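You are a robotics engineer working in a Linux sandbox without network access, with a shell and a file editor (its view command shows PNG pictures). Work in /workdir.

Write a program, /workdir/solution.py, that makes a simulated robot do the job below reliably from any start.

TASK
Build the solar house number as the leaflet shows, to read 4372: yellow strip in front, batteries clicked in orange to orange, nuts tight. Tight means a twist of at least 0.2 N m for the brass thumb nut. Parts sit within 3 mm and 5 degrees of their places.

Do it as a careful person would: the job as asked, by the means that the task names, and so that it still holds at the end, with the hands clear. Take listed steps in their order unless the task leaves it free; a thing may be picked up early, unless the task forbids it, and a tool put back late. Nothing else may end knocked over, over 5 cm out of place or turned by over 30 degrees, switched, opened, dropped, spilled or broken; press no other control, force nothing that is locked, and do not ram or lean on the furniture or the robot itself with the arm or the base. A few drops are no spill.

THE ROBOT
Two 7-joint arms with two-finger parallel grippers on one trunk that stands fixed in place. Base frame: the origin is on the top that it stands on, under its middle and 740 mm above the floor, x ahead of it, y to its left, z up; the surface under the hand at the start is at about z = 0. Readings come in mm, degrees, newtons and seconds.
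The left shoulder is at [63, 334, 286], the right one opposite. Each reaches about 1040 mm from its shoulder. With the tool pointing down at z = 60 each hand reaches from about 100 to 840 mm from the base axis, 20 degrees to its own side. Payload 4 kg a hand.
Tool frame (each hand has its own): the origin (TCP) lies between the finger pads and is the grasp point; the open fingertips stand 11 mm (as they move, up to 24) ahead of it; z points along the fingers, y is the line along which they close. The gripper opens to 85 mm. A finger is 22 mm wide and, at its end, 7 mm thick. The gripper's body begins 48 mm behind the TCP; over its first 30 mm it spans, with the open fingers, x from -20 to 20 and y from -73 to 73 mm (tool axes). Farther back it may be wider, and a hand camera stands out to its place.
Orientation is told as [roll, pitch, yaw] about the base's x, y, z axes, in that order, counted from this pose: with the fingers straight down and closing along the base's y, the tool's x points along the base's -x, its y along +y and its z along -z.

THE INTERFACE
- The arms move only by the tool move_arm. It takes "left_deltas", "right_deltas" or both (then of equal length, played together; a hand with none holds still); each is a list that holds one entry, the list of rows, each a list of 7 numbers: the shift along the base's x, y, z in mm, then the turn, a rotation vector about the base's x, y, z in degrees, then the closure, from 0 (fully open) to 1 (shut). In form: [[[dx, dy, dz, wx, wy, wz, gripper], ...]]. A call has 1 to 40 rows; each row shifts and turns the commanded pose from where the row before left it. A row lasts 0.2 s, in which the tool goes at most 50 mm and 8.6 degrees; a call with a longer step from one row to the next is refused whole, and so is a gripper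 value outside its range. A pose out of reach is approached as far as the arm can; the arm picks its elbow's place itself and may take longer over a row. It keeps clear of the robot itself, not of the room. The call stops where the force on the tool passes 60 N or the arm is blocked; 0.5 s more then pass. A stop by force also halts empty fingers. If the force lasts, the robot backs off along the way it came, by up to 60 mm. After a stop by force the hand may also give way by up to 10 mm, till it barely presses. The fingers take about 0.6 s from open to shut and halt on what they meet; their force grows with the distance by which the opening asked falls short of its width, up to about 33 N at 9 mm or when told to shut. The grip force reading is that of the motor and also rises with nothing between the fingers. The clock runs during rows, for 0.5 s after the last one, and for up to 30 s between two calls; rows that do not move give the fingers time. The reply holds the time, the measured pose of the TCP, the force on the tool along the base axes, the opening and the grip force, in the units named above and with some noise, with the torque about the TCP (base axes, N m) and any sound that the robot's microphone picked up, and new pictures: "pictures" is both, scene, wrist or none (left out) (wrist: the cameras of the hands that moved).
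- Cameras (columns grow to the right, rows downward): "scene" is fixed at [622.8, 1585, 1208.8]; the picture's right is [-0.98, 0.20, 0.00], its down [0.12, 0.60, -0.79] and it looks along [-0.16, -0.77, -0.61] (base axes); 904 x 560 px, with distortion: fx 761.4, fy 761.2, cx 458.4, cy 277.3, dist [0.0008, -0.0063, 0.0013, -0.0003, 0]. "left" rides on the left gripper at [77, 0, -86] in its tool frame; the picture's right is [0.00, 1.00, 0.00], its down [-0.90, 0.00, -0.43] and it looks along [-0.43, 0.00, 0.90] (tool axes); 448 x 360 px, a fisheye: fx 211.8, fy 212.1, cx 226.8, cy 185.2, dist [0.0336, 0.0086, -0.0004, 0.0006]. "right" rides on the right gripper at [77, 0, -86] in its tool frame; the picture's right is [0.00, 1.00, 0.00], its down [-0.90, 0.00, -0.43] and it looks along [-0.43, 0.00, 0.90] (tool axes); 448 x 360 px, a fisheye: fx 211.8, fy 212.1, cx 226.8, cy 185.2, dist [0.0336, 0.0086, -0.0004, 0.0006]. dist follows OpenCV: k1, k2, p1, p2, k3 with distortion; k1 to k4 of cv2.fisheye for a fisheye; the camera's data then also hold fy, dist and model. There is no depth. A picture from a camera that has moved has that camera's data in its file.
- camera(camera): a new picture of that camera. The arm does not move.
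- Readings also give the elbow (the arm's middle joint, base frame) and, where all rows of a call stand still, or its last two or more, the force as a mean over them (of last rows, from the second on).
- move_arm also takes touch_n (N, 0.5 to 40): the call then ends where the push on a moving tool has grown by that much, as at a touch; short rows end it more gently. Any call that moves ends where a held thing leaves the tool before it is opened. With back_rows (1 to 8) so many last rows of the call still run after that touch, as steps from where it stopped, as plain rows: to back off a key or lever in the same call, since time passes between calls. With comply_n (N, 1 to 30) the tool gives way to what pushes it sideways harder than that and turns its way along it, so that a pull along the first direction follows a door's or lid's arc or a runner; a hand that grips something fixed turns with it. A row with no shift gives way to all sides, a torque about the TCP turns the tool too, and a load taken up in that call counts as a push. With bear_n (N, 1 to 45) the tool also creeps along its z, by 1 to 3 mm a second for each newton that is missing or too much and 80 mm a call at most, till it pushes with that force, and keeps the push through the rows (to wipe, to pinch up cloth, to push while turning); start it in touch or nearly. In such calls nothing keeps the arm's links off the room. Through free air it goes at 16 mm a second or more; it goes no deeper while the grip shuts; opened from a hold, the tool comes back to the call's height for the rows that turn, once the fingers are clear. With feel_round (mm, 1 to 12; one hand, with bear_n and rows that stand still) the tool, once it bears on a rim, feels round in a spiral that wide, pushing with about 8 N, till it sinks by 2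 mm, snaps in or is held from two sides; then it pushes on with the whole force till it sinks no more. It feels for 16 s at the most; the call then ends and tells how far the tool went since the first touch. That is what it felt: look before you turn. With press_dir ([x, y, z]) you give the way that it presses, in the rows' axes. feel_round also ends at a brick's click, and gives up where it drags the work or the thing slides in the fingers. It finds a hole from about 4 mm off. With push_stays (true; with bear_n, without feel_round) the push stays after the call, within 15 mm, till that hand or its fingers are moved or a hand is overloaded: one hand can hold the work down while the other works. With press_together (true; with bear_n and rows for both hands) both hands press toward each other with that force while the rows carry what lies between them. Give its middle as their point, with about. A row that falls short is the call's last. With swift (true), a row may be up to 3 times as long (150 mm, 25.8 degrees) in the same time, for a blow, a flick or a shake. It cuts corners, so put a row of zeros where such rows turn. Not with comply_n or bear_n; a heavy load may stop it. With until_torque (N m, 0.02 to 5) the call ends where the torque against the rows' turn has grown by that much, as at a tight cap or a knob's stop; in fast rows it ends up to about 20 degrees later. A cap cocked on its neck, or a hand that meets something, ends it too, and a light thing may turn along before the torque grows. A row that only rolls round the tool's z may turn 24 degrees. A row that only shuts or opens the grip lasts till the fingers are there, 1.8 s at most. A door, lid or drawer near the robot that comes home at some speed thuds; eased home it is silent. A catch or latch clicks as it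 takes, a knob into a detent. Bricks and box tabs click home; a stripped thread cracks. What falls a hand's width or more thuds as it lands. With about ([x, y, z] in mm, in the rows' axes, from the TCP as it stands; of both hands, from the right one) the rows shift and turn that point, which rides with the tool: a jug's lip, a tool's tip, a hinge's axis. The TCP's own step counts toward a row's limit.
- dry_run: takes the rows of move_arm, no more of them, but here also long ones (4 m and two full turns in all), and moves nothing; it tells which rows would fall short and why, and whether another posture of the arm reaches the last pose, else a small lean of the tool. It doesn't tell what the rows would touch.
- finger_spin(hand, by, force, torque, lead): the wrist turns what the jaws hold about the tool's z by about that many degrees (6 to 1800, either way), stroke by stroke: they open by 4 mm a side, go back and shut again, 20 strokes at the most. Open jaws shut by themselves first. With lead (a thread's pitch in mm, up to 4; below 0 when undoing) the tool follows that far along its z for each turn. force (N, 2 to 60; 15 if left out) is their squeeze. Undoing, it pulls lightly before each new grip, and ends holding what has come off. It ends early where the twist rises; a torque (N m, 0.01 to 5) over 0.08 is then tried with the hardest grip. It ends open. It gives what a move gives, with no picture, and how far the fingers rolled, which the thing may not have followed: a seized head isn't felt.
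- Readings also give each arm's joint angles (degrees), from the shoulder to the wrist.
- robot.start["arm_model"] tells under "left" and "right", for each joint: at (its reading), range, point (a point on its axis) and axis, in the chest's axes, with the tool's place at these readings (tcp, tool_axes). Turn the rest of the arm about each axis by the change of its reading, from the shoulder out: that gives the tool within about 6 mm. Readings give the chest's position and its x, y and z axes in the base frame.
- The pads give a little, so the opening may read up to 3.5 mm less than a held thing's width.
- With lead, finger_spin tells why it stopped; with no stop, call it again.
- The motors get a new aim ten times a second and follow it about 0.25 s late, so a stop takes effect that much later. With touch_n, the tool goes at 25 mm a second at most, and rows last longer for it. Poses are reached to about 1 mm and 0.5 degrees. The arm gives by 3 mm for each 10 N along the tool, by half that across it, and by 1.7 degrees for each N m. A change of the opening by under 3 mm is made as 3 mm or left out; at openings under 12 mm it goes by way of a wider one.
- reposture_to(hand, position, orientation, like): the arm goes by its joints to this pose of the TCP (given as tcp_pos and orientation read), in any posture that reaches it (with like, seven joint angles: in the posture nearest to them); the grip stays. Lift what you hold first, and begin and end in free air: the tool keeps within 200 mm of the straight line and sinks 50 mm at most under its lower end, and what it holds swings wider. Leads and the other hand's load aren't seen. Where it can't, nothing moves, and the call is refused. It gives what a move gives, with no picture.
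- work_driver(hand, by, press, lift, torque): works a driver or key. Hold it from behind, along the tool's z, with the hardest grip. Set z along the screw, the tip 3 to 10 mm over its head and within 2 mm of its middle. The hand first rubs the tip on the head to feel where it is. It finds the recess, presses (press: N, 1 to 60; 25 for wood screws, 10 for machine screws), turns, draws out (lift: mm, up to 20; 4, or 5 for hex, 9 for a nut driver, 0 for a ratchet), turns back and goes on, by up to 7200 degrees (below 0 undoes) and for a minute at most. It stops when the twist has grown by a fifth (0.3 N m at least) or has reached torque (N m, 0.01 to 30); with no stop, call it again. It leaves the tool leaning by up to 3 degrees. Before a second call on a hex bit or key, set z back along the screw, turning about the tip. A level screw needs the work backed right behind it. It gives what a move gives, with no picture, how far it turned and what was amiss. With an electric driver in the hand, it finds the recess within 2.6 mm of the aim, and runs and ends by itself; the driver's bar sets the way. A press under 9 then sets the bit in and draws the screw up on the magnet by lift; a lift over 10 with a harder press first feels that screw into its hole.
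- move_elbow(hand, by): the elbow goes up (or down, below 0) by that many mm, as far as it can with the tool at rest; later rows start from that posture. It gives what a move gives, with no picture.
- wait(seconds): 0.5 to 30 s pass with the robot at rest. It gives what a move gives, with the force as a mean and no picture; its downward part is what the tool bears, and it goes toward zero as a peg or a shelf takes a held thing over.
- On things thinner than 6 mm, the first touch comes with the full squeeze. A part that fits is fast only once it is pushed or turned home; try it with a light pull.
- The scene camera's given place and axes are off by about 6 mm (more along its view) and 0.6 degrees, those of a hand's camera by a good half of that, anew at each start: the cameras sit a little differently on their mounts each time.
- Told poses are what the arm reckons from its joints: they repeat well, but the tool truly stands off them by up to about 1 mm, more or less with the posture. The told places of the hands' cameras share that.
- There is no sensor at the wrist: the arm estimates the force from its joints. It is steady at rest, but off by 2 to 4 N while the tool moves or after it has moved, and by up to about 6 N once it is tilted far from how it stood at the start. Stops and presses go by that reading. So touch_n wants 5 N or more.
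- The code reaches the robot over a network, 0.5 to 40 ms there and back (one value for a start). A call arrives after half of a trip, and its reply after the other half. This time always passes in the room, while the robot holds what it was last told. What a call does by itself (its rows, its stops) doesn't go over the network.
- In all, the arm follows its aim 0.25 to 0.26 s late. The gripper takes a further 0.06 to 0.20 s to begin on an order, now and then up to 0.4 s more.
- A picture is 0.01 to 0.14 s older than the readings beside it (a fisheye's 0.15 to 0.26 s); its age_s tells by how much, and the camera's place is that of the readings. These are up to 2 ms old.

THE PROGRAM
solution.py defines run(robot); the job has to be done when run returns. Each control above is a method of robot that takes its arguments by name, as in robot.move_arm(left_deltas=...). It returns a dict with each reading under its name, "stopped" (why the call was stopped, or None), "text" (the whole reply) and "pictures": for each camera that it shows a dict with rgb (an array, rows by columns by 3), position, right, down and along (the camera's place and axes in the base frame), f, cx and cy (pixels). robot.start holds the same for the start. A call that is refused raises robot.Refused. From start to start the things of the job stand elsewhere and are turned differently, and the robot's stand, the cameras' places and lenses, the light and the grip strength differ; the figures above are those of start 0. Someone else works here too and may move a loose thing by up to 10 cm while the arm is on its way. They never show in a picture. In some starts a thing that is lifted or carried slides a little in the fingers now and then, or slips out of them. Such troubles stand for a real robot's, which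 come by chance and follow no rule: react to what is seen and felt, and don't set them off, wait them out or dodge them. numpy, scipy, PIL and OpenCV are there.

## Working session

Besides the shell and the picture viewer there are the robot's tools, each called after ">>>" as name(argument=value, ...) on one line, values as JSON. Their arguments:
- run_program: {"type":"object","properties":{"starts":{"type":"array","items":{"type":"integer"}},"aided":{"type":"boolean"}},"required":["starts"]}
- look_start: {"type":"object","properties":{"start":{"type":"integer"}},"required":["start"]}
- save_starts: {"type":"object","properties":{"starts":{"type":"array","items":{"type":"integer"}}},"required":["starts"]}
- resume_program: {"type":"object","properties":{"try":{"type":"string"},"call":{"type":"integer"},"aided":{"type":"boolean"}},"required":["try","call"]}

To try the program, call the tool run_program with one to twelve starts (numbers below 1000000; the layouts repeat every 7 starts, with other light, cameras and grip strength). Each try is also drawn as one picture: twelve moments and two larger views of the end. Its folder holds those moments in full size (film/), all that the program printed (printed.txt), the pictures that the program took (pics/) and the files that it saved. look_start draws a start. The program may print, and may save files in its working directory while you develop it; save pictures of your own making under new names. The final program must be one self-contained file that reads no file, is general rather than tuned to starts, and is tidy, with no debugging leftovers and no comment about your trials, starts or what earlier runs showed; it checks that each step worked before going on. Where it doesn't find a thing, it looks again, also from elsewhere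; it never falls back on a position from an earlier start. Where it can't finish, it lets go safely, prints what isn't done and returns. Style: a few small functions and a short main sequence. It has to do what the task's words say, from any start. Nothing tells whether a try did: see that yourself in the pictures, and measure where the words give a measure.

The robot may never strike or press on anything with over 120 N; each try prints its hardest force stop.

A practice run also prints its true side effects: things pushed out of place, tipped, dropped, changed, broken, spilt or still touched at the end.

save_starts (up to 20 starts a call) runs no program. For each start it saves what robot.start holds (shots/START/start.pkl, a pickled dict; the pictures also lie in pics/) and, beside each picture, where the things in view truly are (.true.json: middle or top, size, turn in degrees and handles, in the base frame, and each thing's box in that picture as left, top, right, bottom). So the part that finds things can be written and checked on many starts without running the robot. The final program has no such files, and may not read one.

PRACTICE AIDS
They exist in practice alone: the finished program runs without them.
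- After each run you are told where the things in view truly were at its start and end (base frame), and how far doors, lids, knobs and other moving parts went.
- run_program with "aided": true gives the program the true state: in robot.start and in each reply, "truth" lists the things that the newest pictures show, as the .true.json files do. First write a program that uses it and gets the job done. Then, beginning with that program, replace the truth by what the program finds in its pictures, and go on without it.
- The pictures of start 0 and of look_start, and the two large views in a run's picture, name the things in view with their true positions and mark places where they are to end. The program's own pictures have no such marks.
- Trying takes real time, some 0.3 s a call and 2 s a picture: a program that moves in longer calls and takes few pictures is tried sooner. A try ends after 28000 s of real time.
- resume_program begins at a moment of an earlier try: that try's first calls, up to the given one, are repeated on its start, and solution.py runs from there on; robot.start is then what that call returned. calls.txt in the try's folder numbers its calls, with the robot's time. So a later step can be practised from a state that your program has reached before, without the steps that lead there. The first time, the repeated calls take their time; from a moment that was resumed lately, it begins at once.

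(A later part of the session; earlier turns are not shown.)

View /workdir/runs/033_start66/film.png

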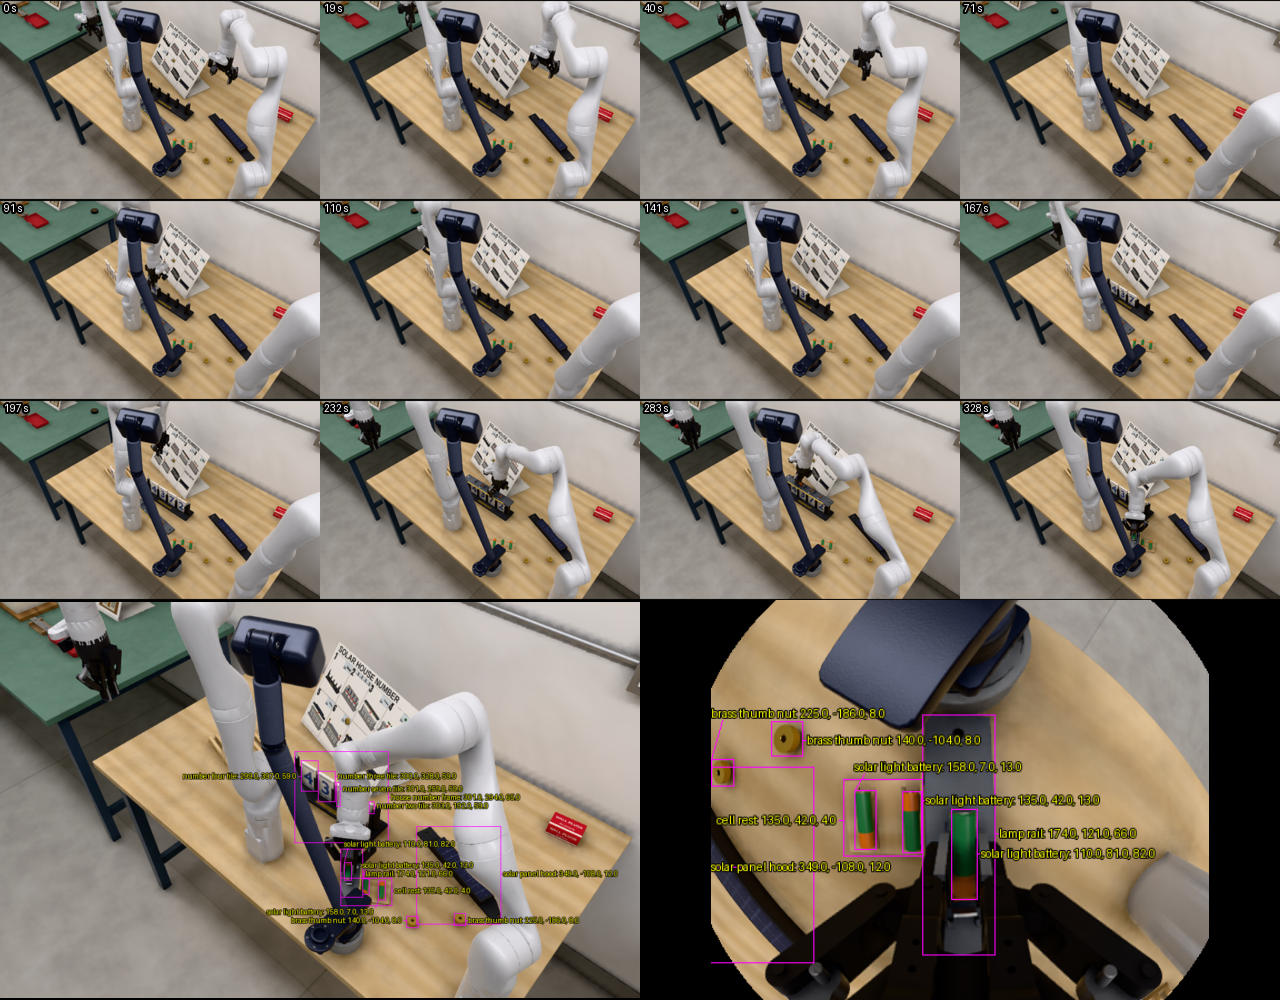

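```bash
cd /workdir; ls; wc -l src/*; cat src/g_job.py
```

```text
dev
pics
runs
shots
solution.py
src
start0
v
  140 src/a_geometry.py
  121 src/b_parts.py
  125 src/c_arm.py
  295 src/d_vision.py
  220 src/e_robot.py
  247 src/f_look.py
  461 src/g_job.py
 1609 total


# ---------------------------------------------------------------- handling parts

LEANS = (0, -10, 10, -20, 20, -32, 32, -45, 45)
OFFSETS = ((0, 0), (1.3, 0), (-1.3, 0), (0, 1.6), (0, -1.6), (2.6, 0), (-2.6, 0))
ROOM_TO_LET_GO, STAND_OFF, STROKE, TIGHT = 10, 100, 200, 0.32


def opening(width):
    """How far the jaws open to go down round a part this wide."""
    return min(width + 18, 70)


def grips(part):
    """Ways to pinch the part from above, the plainest first: cost, tool pose in the part's frame and width."""
    options = []
    for (point, across, width, bite), side, lean in itertools.product(part.kind.pinches, (1, -1), LEANS):
        point, across = place(part.pose, point), side * part.pose[:3, :3] @ across
        sine, cosine = np.sin(np.radians(lean)), np.cos(np.radians(lean))
        if part.kind is NUT:  # the pads stay centred on its rim
            aside, depth = 0, min(bite, (point[2] - NUT.lowest(part.pose) - 1.3 - PAD * abs(sine)) / cosine)
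        else:  # the pads' lowest corner comes to the pinch
            aside, depth = PAD * sine, (bite - PAD * abs(sine) * (1 - abs(sine))) / cosine
        if abs(across[2]) < 0.72 and depth > -0.5:
            tool = shift(*point) @ facing(Z - across[2] * across, across) @ turn(y=lean) @ shift(aside, 0, depth - fingertip(width))
            cost = 3 * abs(lean) + 60 * abs(across[2]) + 2 * np.linalg.norm((point - part.middle)[:2]) + width / 2
            options.append((cost, inverse(part.pose) @ tool, width))
    return sorted(options, key=lambda option: option[0])


def misgiving(bench, tool):
    """A cost for grips like those that have failed."""
    return sum(50 * (tool[:3, 1] @ failed[:3, 1]) ** 20 + 50 * (gap(tool, failed)[1] < 5)
               for failed in bench.failed if gap(tool, failed)[0] < 30)


def drawn_back(tool, distance):
    """The tool pose drawn up by this distance in the plane between the pads."""
    return shift(*distance * unit(Z - tool[2, 1] * tool[:3, 1])) @ tool


def raised(kind, where):
    """The part's pose when lifted straight up to be carried."""
    return shift(z=max(CARRY_HEIGHT - kind.lowest(where), 0)) @ where


def way_down(bench, arm, kind, grip, width, goal, screwed=False):
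    """Cost, posture above the goal and the goal as the part is turned there, for setting down a part in this grip."""
    balls, options = np.r_[hand_balls(width), load_balls(Part(kind, inverse(grip)))], [(np.inf, None, goal)]
    angles, asides = range(0, 360, 45) if kind is NUT else [0], (-105, 105) if kind in (RAIL, HOOD) else [0]
    for angle, aside in itertools.product(angles, asides):
        turned = goal @ turn(z=angle)
        way = [raised(kind, turned) @ shift(y=aside), raised(kind, turned), turned]
        way += [turned @ turn(z=-share * STROKE) for share in (0.5, 1) if screwed]
        lean = 180 - slant(turned @ grip)
        if lean < (8 if screwed else 72):
            cost, posture = bench.approach(arm, [where @ grip for where in way], balls, width + ROOM_TO_LET_GO)
            options.append((cost + lean ** 2 / 20, posture, turned))
    return min(options, key=lambda option: option[0])


def choose_grip(bench, part, goals, screwed=False, arms=None):
    """The easiest arm and grip for taking the part to one of the goals: arm, grip, width, posture, goal; or None."""
    best, least = None, np.inf
    for (cost, grip, width), arm in itertools.product(grips(part), arms or bench.arms):
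        tool = part.pose @ grip
        doubt = misgiving(bench, tool)
        cost += SWITCH_COST * (arm is not bench.active) + doubt
        if cost < least - 15 and doubt < 180 and not (screwed and grip[2, 2] > -0.99):
            way = [raised(part.kind, part.pose) @ grip, drawn_back(tool, 45), tool]
            taking, posture = bench.approach(arm, way, hand_balls(opening(width)), opening(width), part)
            for goal in goals if cost + taking < least else ():
                total = cost + taking + way_down(bench, arm, part.kind, grip, width, goal, screwed)[0]
                if total < least:
                    best, least = (arm, grip, width, posture, goal), total
                    break
    return best


def take(bench, arm, part, grip, width):
    """Go down round the part, shut the fingers on it and lift it."""
    arm.move(part.pose @ grip, touch_n=12)
    error = inverse(arm.pose) @ part.pose @ grip
    if np.linalg.norm(error[:3, 3]) > 2.5:
        raise Setback(f"the fingers did not get down round the {part.kind.name}")
    arm.grip(0)
    if abs(arm.width - width) > 3:
        if part.carrier not in bench.arms:
            forget(bench, part)
        raise Setback(f"the fingers missed the {part.kind.name}")
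    bench.failed = [tool for tool in bench.failed if gap(tool, arm.pose)[1] > 5]
    part.local, part.carrier, arm.load = shift(error[0, 3], 0, error[2, 3]) @ inverse(grip), arm, part
    rise(arm)


def pick(bench, part, arm, grip, width, posture):
    bench.failed.append(part.pose @ grip)
    arm.grip(opening(width))
    bench.bring(arm, posture)
    track_loose(bench, arm, part, 4)
    arm.reach(drawn_back(part.pose @ grip, 45))
    track_loose(bench, arm, part, 2)
    bench.bare.append(Part(part.kind, part.pose))
    take(bench, arm, part, grip, width)


def rise(arm):
    """Go up clear of the parts; jaws that are tilted sideways first draw back along their pads."""
    def lowest():
        return arm.load.kind.lowest(arm.load.pose) if arm.load else arm.pose[2, 3] - 25

    if abs(arm.pose[2, 1]) > 0.1 and lowest() < 80:
        arm.reach(drawn_back(arm.pose, 35))
    if lowest() < CARRY_HEIGHT - 5:
        arm.reach(shift(z=CARRY_HEIGHT - lowest()) @ arm.pose)


def let_go(arm, carrier, where):
    part, arm.load = arm.load, None
    part.carrier, part.grip, part.local = carrier, inverse(part.local), where
    arm.grip(arm.width + ROOM_TO_LET_GO)


def carry(bench, goals, screwed=False):
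    """Take the held part to above the first goal at which it can be set down; returns that as it is turned there."""
    arm = bench.active
    for goal in goals:
        cost, posture, turned = way_down(bench, arm, arm.load.kind, inverse(arm.load.local), float(arm.width), goal, screwed)
        if cost < np.inf:
            bench.bring(arm, posture)
            return turned
    raise Setback(f"the {arm.load.kind.name} cannot be set down in this grip")


def holding(arm, where):
    """The tool pose that puts the held part there."""
    return where @ inverse(arm.load.local)


def on_the_spot(part, tilt):
    """Poses at various headings in which the part, tilted this much about its x, rests where it is now."""
    turns = [turn(z=yaw) @ turn(x=tilt) @ shift(*-part.kind.middle) for yaw in range(0, 360, 45)]
    return [shift(*part.middle[:2], max(part.kind.lowest(part.pose), 0) - part.kind.lowest(where)) @ where for where in turns]


def spare_places(bench, part):
    """Upright poses for the part: where it has fallen, and places that its like, the rail or the hood have left bare."""
    places = on_the_spot(part, 0) if part.tilt > 45 and part.kind.lowest(part.pose) < 4 else []
    for bare in [bare for bare in bench.bare if bare.tilt < 1]:
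        if bare.kind is part.kind:
            places += [bare.pose, bare.pose @ turn(z=180)]
        elif bare.kind in (RAIL, HOOD) and part.kind in (BATTERY, NUT):
            places += [bare.pose @ shift(x, 0, -part.kind.lowest(shift())) for x in (0, -70, 70, -130, 130)]
    return [where for where in places if all(
        other.kind.shape.distance(place(inverse(other.pose) @ where, part.kind.shape.corners)).min() > 12
        for other in bench.parts if other is not part)]


def put_down(bench, goals):
    arm = bench.active
    goal = carry(bench, [shift(z=slack) @ goal for goal in goals for slack in (0, 4, 10)])
    arm.reach(holding(arm, shift(z=25) @ goal), 0.5)
    height = arm.touch_down(holding(arm, goal), 8, 3)
    let_go(arm, None, shift(z=min(height, 0)) @ goal)
    rise(arm)


def restage(bench, part, goal):
    """Stand the part where it can be taken to the goal, or lay it on its back on the way there; tells whether it could."""
    places = [where for where in spare_places(bench, part)
              if choose_grip(bench, Part(part.kind, where), [goal], part.kind is NUT)]
    plan = choose_grip(bench, part, places)
    if not plan and part.tilt > 100 and part.kind not in (RAIL, HOOD):
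        plan = choose_grip(bench, part, [shift(z=10) @ where for where in on_the_spot(part, -90)])
    if plan:
        fallen = part.tilt > 1
        pick(bench, part, *plan[:4])
        put_down(bench, [plan[4]])
        if fallen:
            forget(bench, part)
    return bool(plan)


def rock_level(bench, rail):
    """Stroke over the raised edge of a rail that lies overturned and tipped, so that it rocks onto its contacts."""
    level = Part(RAIL, shift(*rail.middle[:2], 22) @ turn(z=heading(rail.pose)) @ turn(x=180))
    forget(bench, rail)
    plan = choose_grip(bench, level, [level.pose])
    if not plan:
        raise Missing("the rail is out of reach")
    arm, grip, _, posture, _ = plan
    arm.grip(0)
    bench.bring(arm, posture)
    for aside in np.array([-20, 25]) * np.sign(rail.pose[2, 1]):
        arm.move(shift(z=20) @ level.pose @ shift(y=aside) @ grip, touch_n=12)
    rise(arm)


def meeting(bench, giver, taker, options):
    """The first grip in which the taker can get the giver's part from it in mid-air, with a posture for each arm."""
    first, back = inverse(giver.load.local), shift(z=-STAND_OFF)
    for grip, width in options:
        balls, held, costs = hand_balls(opening(width)), hand_balls(giver.width), []
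        if ball_gaps(place(grip, balls[:, :3]), balls[:, 3], place(first, held[:, :3]), held[:, 3]).min() > 12:
            for x, spin in itertools.product((340, 420), range(0, 360, 45)):
                where = shift(x, 0, 420) @ facing(giver.chain.shoulder * Y) @ turn(z=spin)
                where = where @ inverse(facing((grip - first)[:3, 2])) @ shift(*-giver.load.kind.middle)
                giving, offered = bench.approach(giver, [where @ first, where @ first @ back], giver.balls())
                taking, ready = bench.approach(taker, [where @ grip @ back, where @ grip], balls)
                costs.append((giving + taking, offered, ready))
            cost, offered, ready = min(costs, key=lambda option: option[0])
            if cost < np.inf:
                return grip, width, offered, ready
    raise Setback(f"the {giver.load.kind.name} cannot be handed over in this grip")


def hand_over(bench, part, goal):
    """Lift a part that lies wrong side up with one hand, and take it from there with the other."""
    for giver, taker in bench.arms, bench.arms[::-1]:
        plan = choose_grip(bench, part, [part.pose], arms=[giver])
        options = plan and [(grip, width) for _, grip, width in grips(Part(part.kind, goal))
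                            if way_down(bench, taker, part.kind, grip, width, goal, part.kind is NUT)[0] < np.inf]
        if options:
            break
    else:
        raise Missing(f"the {part.kind.name} is out of reach")
    pick(bench, part, *plan[:4])
    grip, width, offered, ready = meeting(bench, giver, taker, options)
    bench.travel(giver, offered)
    taker.grip(opening(width))
    bench.travel(taker, ready)
    try:
        take(bench, taker, part, grip, width)
    finally:
        bench.active, idle = part.carrier, bench.other(part.carrier)
        idle.load = None
        idle.grip(OPEN)
        idle.reach(idle.pose @ shift(z=-STAND_OFF))


def fetch(bench, step):
    """Get a part for this step into a hand, putting it down on the way if it needs another grip; returns the part.

    One that has dropped into its seat is left there, with a hand above it.
    """
    goal = step.goal(bench)
    for _ in range(6):
        parts = find(bench, step.kind, step.digit, step.kind.lowest(goal))
        parts.sort(key=lambda part: gap(part.pose, goal)[0] + 10 * part.tilt)
        for part in parts:
            if part.kind is HOOD and gap(part.pose, goal)[1] > 90:
                part.local = part.local @ turn(z=180)
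            plan = part.digit == step.digit and choose_grip(bench, part, [goal], step.kind is NUT)
            if plan and part.distance(goal) < 7:
                bench.bring(plan[0], plan[3])
                part.carrier, part.local, part.grip = step.base(bench), step.seat, plan[1]
                return part
            if plan:
                pick(bench, part, *plan[:4])
                return part
        if step.kind is RAIL and 120 < parts[0].tilt < 165:
            rock_level(bench, parts[0])
        elif not restage(bench, parts[0], goal):
            if parts[0].digit != step.digit:
                break
            hand_over(bench, parts[0], goal)
            return parts[0]
    raise Missing(f"the {step.kind.name} cannot be brought into a good grip")


# ---------------------------------------------------------------- the steps of the leaflet

def line_up(bench, step, entry):
    """Hold the part just over where it enters, entry mm above its seat, at one small offset after another.

    Yields the tool pose at which the part would be seated.
    """
    arm = bench.active
    turned = inverse(step.goal(bench)) @ carry(bench, [step.goal(bench)], step.kind is NUT)
    view = arm.look()
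    track_load(bench, view)
    track_frame(bench, view, 4)
    arm.reach(holding(arm, raised(step.kind, step.goal(bench) @ turned)))
    for offset in OFFSETS:
        arm.reach(holding(arm, shift(z=entry + 14) @ step.goal(bench) @ turned))
        view = arm.look()
        track_load(bench, view)
        if step.kind not in (RAIL, HOOD):
            track_frame(bench, view, 1.5)
        target = holding(arm, step.goal(bench) @ shift(*offset) @ turned)
        arm.reach(shift(z=entry + 4) @ target, 0.4)
        yield target
        arm.reach(shift(z=entry + 6 + target[2, 3] - arm.pose[2, 3]) @ arm.pose)
    raise Setback(f"the {step.kind.name} does not go in")


def circle(arm):
    """Press lightly and go round in small circles, so that what rests on a rim finds its way in."""
    shares = np.linspace(0, 1, 37)
    path = 2.4 * np.sin(np.pi * shares) * np.exp(6j * np.pi * shares)
    arm.play([[step.real, step.imag, 0, 0, 0, 0] for step in np.diff(path)], bear_n=7, press_dir=[0, 0, -1])


def feel_round(arm, width):
    arm.play(np.zeros((3, 6)), bear_n=10, feel_round=width, press_dir=[0, 0, -1])


def slot_in(bench, step):
    """Tiles slide down between the posts, the rail and the hood over the studs."""
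    arm, entry = bench.active, {TILE: 66, RAIL: 23, HOOD: 13}[step.kind]
    for target in line_up(bench, step, entry):
        height = arm.touch_down(target, 10)
        if height > entry / 6 + 1 and step.kind is not TILE:
            circle(arm)
            height = arm.touch_down(shift(z=target[2, 3] - arm.pose[2, 3]) @ arm.pose, 10)
        if height <= entry / 6 + 1:
            return let_go(arm, step.base(bench), step.seat)


def lay_battery(bench, step):
    """Lay a battery on its clips, feeling for the way between the contacts."""
    arm = bench.active
    for target in line_up(bench, step, 12):
        if arm.touch_down(target, 9, 2) > 3:
            feel_round(arm, 4)
        if gap(arm.pose, target)[0] < 9:
            return let_go(arm, step.base(bench), step.seat)


def press_on(arm, point, force):
    """Press on a part with shut fingertips; returns how far above the point its top then is."""
    arm.reach(shift(z=25) @ arm.pose)
    arm.grip(0)
    lowest = np.clip(-20 * arm.pose[2, 0], -1, 1) * PAD, 0, fingertip(0)
    on_top = shift(*point - place(arm.pose, lowest)) @ arm.pose
    arm.reach(shift(z=14) @ on_top)
    height = arm.touch_down(on_top, force, 3)
    arm.reach(shift(z=25) @ on_top)
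    return height


def click_in(bench, battery):
    """Press a battery home; if it won't go, take it out again."""
    arm, width = bench.active, BATTERY.pinches[0][2]
    height = press_on(arm, place(battery.pose, (0, 0, 6.9)), 38)
    arm.grip(opening(width))
    rise(arm)
    if resemblance(BATTERY, shift(z=max(height, 0)) @ battery.pose, [arm.look()]) < 0.6:
        forget(bench, battery)
        raise Setback("the battery fell out of its bay")
    if height > 2:
        battery.local = shift(z=height - 1.5) @ battery.local
        take(bench, arm, battery, battery.grip, width)
        raise Setback("the battery did not click in")


def start_nut(bench, step):
    """Feel a nut onto its stud and give it a first turn."""
    arm, target = bench.active, next(line_up(bench, step, 6))
    arm.move(shift(z=4) @ target, 1, touch_n=6)
    feel_round(arm, 3)
    rows, centre = np.tile([0, 0, 0, 0, 0, -STROKE / 25], (25, 1)), arm.load.pose[:3, 3] - arm.pose[:3, 3]
    arm.play(rows, bear_n=8, press_dir=[0, 0, -1], about=centre.tolist())
    seat = shift(*arm.load.pose[:2, 3], step.goal(bench)[2, 3]) @ turn(z=heading(target @ arm.load.local))
    let_go(arm, step.base(bench), inverse(step.base(bench).pose) @ seat)


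def tighten(bench, nut):
    """Run a nut down and tighten it; if it doesn't get tight on its seat, take it off again."""
    arm, width = bench.active, NUT.pinches[0][2]
    grip = shift(*place(nut.pose, (0, 0, 9.5 + fingertip(width)))) @ facing(Z, (nut.pose @ nut.grip)[:3, 1])

    def spin(**options):
        arm.aim_jaws(width + ROOM_TO_LET_GO)
        arm.reach(shift(z=max(arm.pose[2, 3] - grip[2, 3], 0)) @ grip @ turn(z=STROKE / 2))
        arm.reach(grip)
        arm.read(arm.robot.finger_spin(hand=arm.hand, **options))
        if arm.width < width - 3:
            forget(bench, nut)
            raise Setback("the nut fell off its stud")
        return str(arm.reply["stopped"])

    tight = any("torque asked for" in spin(by=720, torque=TIGHT, lead=1) for _ in range(4))
    if tight and press_on(arm, place(nut.pose, (0, 0, 16)), 8) < 2.5:
        return
    for _ in range(2):
        spin(by=-1800, torque=2 * TIGHT, lead=-1)
        if arm.width < width + 3:
            nut.local, nut.carrier, arm.load = inverse(arm.pose) @ shift(z=6) @ nut.pose, arm, nut
            arm.grip(0)
            raise Setback("the nut does not get tight")
    raise Missing("the nut is stuck")


class Step:
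    """One part to be fitted: what it is, on which part it is seated and where, how it is put there and made fast."""

    def __init__(self, name, kind, base_kind, seat, put=slot_in, fasten=None, digit=None):
        self.name, self.kind, self.base_kind, self.seat = name, kind, base_kind, seat
        self.put, self.fasten, self.digit = put, fasten, digit

    def base(self, bench):
        return parts_of(bench, self.base_kind)[0]

    def goal(self, bench):
        return self.base(bench).pose @ self.seat


STEPS = [*[Step(f"tile {digit}", TILE, FRAME, shift(x, 0, 14), digit=digit) for x, digit in zip(SLOTS, "4372")],
         Step("rail", RAIL, FRAME, shift(z=106)),
         *[Step(f"battery {n}", BATTERY, RAIL, shift(x, 0, 18), lay_battery, click_in) for n, x in enumerate(BAYS, 1)],
         Step("hood", HOOD, FRAME, shift(z=117)),
         *[Step(f"nut {n}", NUT, FRAME, shift(x, 0, 123), start_nut, tighten) for n, x in enumerate(STUDS, 1)]]


def recover(bench, put_back):
    """After a setback, come up clear of the parts and, if asked, put the held one back where it was taken."""
    arm, part = bench.active, bench.active.load
    if part and arm.width < 4:
        forget(bench, part)
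        arm.load = None
    if not arm.load:
        arm.grip(arm.width + ROOM_TO_LET_GO)
    rise(arm)
    if arm.load and put_back:
        put_down(bench, [bench.bare[-1].pose, *spare_places(bench, part)])
        bench.failed.append(part.pose @ part.grip)
        forget(bench, part)


def carry_out(bench, step):
    part = None
    for attempt in range(12):
        try:
            if attempt:
                recover(bench, put_back=attempt % 3 == 0 or bench.active.load is not part)
            if part not in bench.parts or part.carrier is not step.base(bench):
                part = bench.active.load or fetch(bench, step)
            if bench.active.load:
                step.put(bench, step)
            if step.fasten:
                step.fasten(bench, part)
            return rise(bench.active)
        except (Setback, bench.active.robot.Refused) as setback:
            reason = setback
    raise Missing(reason)


def run(robot):
    bench, remaining = Bench(robot), list(STEPS)
    try:
        survey(bench)
        while remaining:
            carry_out(bench, remaining[0])
            remaining.pop(0)
    except (Setback, Missing, robot.Refused) as reason:
        print(f"Not done: {', '.join(step.name for step in remaining)} ({reason})")
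    with contextlib.suppress(Setback, robot.Refused):
        recover(bench, put_back=True)
        bench.travel(bench.active, bench.active.parked)
```

```bash
cd /workdir; cat src/f_look.py
```

```text
# ---------------------------------------------------------------- keeping track of things

SEARCH_TIME = 4000


def parts_of(bench, kind):
    return [part for part in bench.parts if part.kind is kind]


def loose(bench, kind):
    return [part for part in parts_of(bench, kind) if part.carrier is None]


def forget(bench, part):
    bench.parts.remove(part)
    bench.lost[part.kind] = part.middle


def on_table(kind, spread):
    """The freedom of a part that rests somewhere within this many mm."""
    return spread, spread, 0, 0, 0, 0 if kind is NUT else spread * 150 / np.ptp(kind.shape.bounds[:, 0])


def measure(part, views, freedom, others, reaches):
    """Fit a guessed part to the views and turn it the way its colours show; returns how well it agrees."""
    for _ in range(2):
        share = fit([(view, part) for view in views], {part: freedom}, others, reaches)[part]
        turned = part.pose @ turn(z=180)
        if part.kind is LEAFLET or resemblance(part.kind, turned, views) < resemblance(part.kind, part.pose, views) + 0.1:
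            break
        part.local = turned
    return np.nan_to_num(share)


def resting_parts(kind, rest, views, centre, radius, others, rough=False):
    """The resting parts of this kind whose colours and edges the views show within the radius, the plainest first."""
    parts = [Part(kind, guess) for _, guess in likely_poses(kind, rest, views, centre, radius, 0.5 if rough else 1.25)]
    shares = {part: measure(part, views, on_table(kind, 8), others, (12, 8, 5) if rough else (6, 4, 2)) for part in parts}
    return [part for part in sorted(parts, key=shares.get, reverse=True) if shares[part] > 0.5]


def fallen_parts(kind, views, centre, radius, others, level=0):
    """The parts of this kind that the views show lying in any way at this level, with how well they agree."""
    rests = [shift(z=level) @ rest for rest in [kind.rest, *kind.falls]]
    guesses = [found for rest in rests for found in likely_poses(kind, rest, views, centre, radius, 0.5)]
    spins, freedom = (range(0, 360, 60), (6, 6, 1.5, 2, 2, 25)) if kind is NUT else ([0], (8, 8, 6, 8, 8, 12))
    shares = {}
    for (_, guess), spin in itertools.product(sorted(guesses, key=lambda found: -found[0])[:18], spins):
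        if spin and abs(guess[2, 2]) > 0.99:
            continue
        part = Part(kind, advance(guess, np.r_[np.zeros(5), spin]))
        part.fallen = True
        share = measure(part, views, freedom, others, (8, 6, 4, 3, 2, 1.3))
        part.fallen = False
        if share > 0.5 and -4 < kind.lowest(part.pose) - level < 28:
            shares[part] = share
            if kind is BATTERY:  # it looks the same however it has rolled
                part.local = shift(*part.middle) @ turn(z=heading(part.pose)) @ turn(y=-np.degrees(np.arcsin(part.pose[2, 0])))
            if part.tilt < (2 if kind in (RAIL, HOOD) else 7):
                part.local = shift(*part.middle) @ turn(z=heading(part.pose)) @ shift(*-kind.middle)
                measure(part, views, on_table(kind, 4), others, (4, 2))
    return shares


def over_frame(bench, point, margin):
    return (np.abs(place(inverse(bench.frame.pose), point)) < FRAME.shape.bounds[1] + margin)[:2].all()


def perched_parts(bench, kind, views, centre, level):
    """The parts of this kind that have dropped onto what is built up to this level, with how well they agree."""
    if not over_frame(bench, centre, 40):
        return {}
    for view in views:
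        view.hide([part for part in bench.parts if part not in stack(bench)])
    shares = fallen_parts(kind, views, centre, 100, bench.parts, level)
    return {part: share for part, share in shares.items() if over_frame(bench, part.middle, 0)}


def spot(bench, kind, views, centre, radius, rough=False, level=None):
    """Bring up to date which loose parts of this kind lie within the radius; returns the new ones.

    Given the level at which they are fitted, it also looks for fallen ones, there and on the table.
    """
    for part in loose(bench, kind):
        if np.abs(part.pose[:2, 3] - centre[:2]).max() < radius:
            if fit([(view, part) for view in views], {part: on_table(kind, 3)}, bench.parts)[part] < 0.5:
                forget(bench, part)
    known, shares = len(bench.parts), perched_parts(bench, kind, views, centre, level) if level else {}
    for view in views:
        view.hide(bench.parts)
    shares |= dict.fromkeys(resting_parts(kind, kind.rest, views, centre, radius, bench.parts, rough), 0.6)
    shares |= fallen_parts(kind, views, centre, radius, bench.parts) if level else {}
    for part in sorted(shares, key=shares.get, reverse=True):
        if len(parts_of(bench, kind)) < kind.count and not any(map(part.overlaps, parts_of(bench, kind) + parts_of(bench, FRAME))):
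            bench.parts.append(part)
    for part in loose(bench, kind):
        if kind is TILE and not part.digit:
            read_digit(part, views, bench.parts)
    return bench.parts[known:]


def calibrate(bench, views):
    """Measure how the cameras sit on the hands, from the finger pads and the long parts."""
    parts = [part for kind in (FRAME, RAIL, HOOD) for part in loose(bench, kind)]
    freedom = {part: on_table(part.kind, 5) for part in parts} | {arm.camera: (4, 4, 6, 0.6, 0.6, 0.6) for arm in bench.arms}
    fit([(view, part) for view in views for part in parts + [view.arm]], freedom, bench.parts, (8, 5, 3, 2))


def look_round(bench, arm):
    """Views in four directions from above where the hand stands."""
    start = arm.joints
    for angle in np.arange(0, 360, 90) * -np.sign(start[6]):
        bench.travel(arm, start + np.r_[np.zeros(6), angle])
        yield arm.look()


def choose_parking(arm, wall):
    """Pick the posture farthest round and out to the arm's own side that keeps off the wall."""
    side = np.sign(arm.chain.shoulder[1])
    for angle, radius in [(angle, 200) for angle in range(-40, 111, 10)] + [(110, 290), (110, 380)]:
        tool = shift(*arm.chain.shoulder[:2], 430) @ turn(z=side * angle + 180) @ shift(x=-radius) @ TOOL_DOWN
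        postures, swivel = arm.chain.postures(tool)
        costs = swivel + arm.chain.awkwardness(postures)
        centres, radii = arm.chain.balls(postures[[costs.argmin()]], hand_balls(OPEN))
        if (wall.kind.shape.distance(place(inverse(wall.pose), centres)) - radii).min() < 4 * MARGIN:
            return
        arm.parked = postures[costs.argmin()]


def survey(bench):
    """Find the frame, the things to keep clear of and as much of the kit as shows."""
    for arm in bench.arms:
        arm.reach(shift(z=max(0, 360 - arm.pose[2, 3])) @ arm.pose)
    views = [view for arm in bench.arms for view in look_round(bench, arm)]
    for y in (0, 150, -150, None):
        for arm in bench.arms:
            arm.parked = arm.joints
        spot(bench, FRAME, views, (300, 0), 650, rough=True)
        if loose(bench, FRAME):
            bench.frame = loose(bench, FRAME)[0]
            calibrate(bench, views)
            if spot(bench, LEAFLET, views, place(bench.frame.pose, (0, 250, 0)), 250, rough=True):
                break
        if y is None:
            raise Setback("the frame and the leaflet were not found")
        if bench.look_at((300, y, 0), Z, 460):
            views += look_round(bench, bench.active)
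    for kind in (HOOD, RAIL, TILE, BATTERY, NUT):
        spot(bench, kind, views, bench.frame.pose[:3, 3], 700)
        if kind is RAIL:
            calibrate(bench, views)
    wall = Part(WALL, back_edge(views, bench.frame.pose) @ shift(y=-15))
    bench.parts.append(wall)
    bench.floor = ABOVE_PARTS
    for arm in bench.arms:
        choose_parking(arm, wall)


def search_points(bench, start):
    """Points on the table, beginning under the start."""
    points = place(bench.frame.pose, [(x, y, 0) for x in range(-500, 501, 250) for y in (-330, -110, 110)])
    return np.r_[[start * [1, 1, 0]], points[np.linalg.norm(points - start, axis=1).argsort()]]


def inspect(bench, kind, point, level):
    """Look at a point from four sides for parts of this kind, however they lie; returns the new ones."""
    sides = [(bench.frame.pose @ turn(z=angle))[:3, 0] for angle in (-90, 0, 90, 180)]
    aim = point + over_frame(bench, point, 40) * level * Z
    views = [bench.look_at(aim, Z + 0.7 * side) or bench.look_at(aim, Z + 0.3 * side) for side in sides]
    views = [view for view in views if view]
    return spot(bench, kind, views, point, 200, level=level) if views else []


def find(bench, kind, digit, level):
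    """The loose parts of this kind and digit, else tiles that lie on their digit; searches the table for them."""
    unread = [part.middle for part in loose(bench, kind) if not part.digit] + [bench.frame.middle]
    for point in search_points(bench, bench.lost.get(kind, unread[0])):
        parts = loose(bench, kind)
        wanted = [part for part in parts if part.digit == digit] or [part for part in parts if not part.digit and part.tilt > 20]
        if wanted and kind not in bench.lost:
            return wanted
        if bench.active.reply["time_s"] > SEARCH_TIME:
            break
        for part in inspect(bench, kind, point, level):
            if np.linalg.norm((part.middle - point)[:2]) > 70 and not part.digit:
                forget(bench, part)
                inspect(bench, kind, part.middle * [1, 1, 0], level)
        bench.lost.pop(kind, None)
    raise Missing(f"no loose {kind.name} was found")


def track_loose(bench, arm, part, spread):
    """Measure a loose part anew; if it is gone, all parts of its kind are looked for again."""
    if not fit([(arm.look(), part)], {part: on_table(part.kind, spread)}, bench.parts, (5, 3, 2))[part] > 0.5:
        for other in [other for other in loose(bench, part.kind) if other is not part] + [part]:
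            forget(bench, other)
        raise Setback(f"the {part.kind.name} is no longer where it was")


def stack(bench):
    """The frame and the long parts that are on it, from the bottom up."""
    return [bench.frame] + [part for kind in (RAIL, HOOD) for part in parts_of(bench, kind) if part.carrier is bench.frame]


def track_frame(bench, view, spread):
    """Measure the frame anew, and search for it if it has been moved."""
    parts, before = stack(bench), [part.local for part in stack(bench)]
    freedom = {part: (0.4, 0.4, 0.2, 0, 0, 0.15) for part in parts} | {bench.frame: on_table(FRAME, spread)}
    shares = fit([(view, part) for part in parts], freedom, bench.parts, (5, 3, 2))
    if not np.fmax.reduce([*shares.values()]) < 0.45:
        return
    for part, local in zip(parts, before):
        part.local = local
    top = parts[-1]
    for point in search_points(bench, bench.frame.middle)[:6]:
        view = bench.look_at(point, Z, 420)
        if view:
            others = [part for part in bench.parts if part.carrier is None and part is not bench.frame]
            view.hide(others)
            for found in resting_parts(top.kind, shift(z=top.pose[2, 3]), [view], point, 200, others):
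                options = [found.pose @ turn(z=angle) @ inverse(top.pose) @ bench.frame.pose for angle in (0, 180)]
                bench.frame.local = min(options, key=lambda option: gap(option, bench.frame.pose)[1])
                raise Setback("the frame has been moved")
    raise Missing("the frame was not found again")


def track_load(bench, view):
    """Measure how the held part sits in the fingers, and search for its pose if it has sunk or pivoted."""
    load, pads = view.arm.load, 18 * Z
    start, large = load.local, load.kind not in (BATTERY, NUT)

    def attempt(fall, tilt, freedom, reaches):
        load.local = advance(shift(*-fall * view.tool[2, :3]) @ start, np.r_[0, 0, 0, 0, tilt, 0], pads)
        share = np.nan_to_num(fit([(view, load)], {load: freedom}, bench.parts, reaches, pads)[load])
        return share - gap(start, load.local)[1] / 50, load.local

    share, best = attempt(0, 0, (0.4, 0.3, 0.2, 0.5, 0.3, 0.4) if large else (0.8, 0.3, 0, 0, 0.2, 0), (4, 3, 2))
    if share < 0.55 + 0.2 * large:
        freedom = (0.6, 0.3, 2, 1.5, 3, 0.4) if large else (0, 0.3, 2, 0, 3, 0)
        slid = max([attempt(fall, tilt, freedom, (9, 5, 3, 2)) for fall in (0, 4, 9)[:2 + large]
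                    for tilt in (0, -8, 8, -16, 16)], key=lambda found: found[0])
        share, best = slid if slid[0] > max(share + 0.15, 0.5) else (share, best)
    load.local = best if share > 0.3 else start
    if share <= 0.3:
        raise Setback(f"the {load.kind.name} sits badly in the fingers")
```

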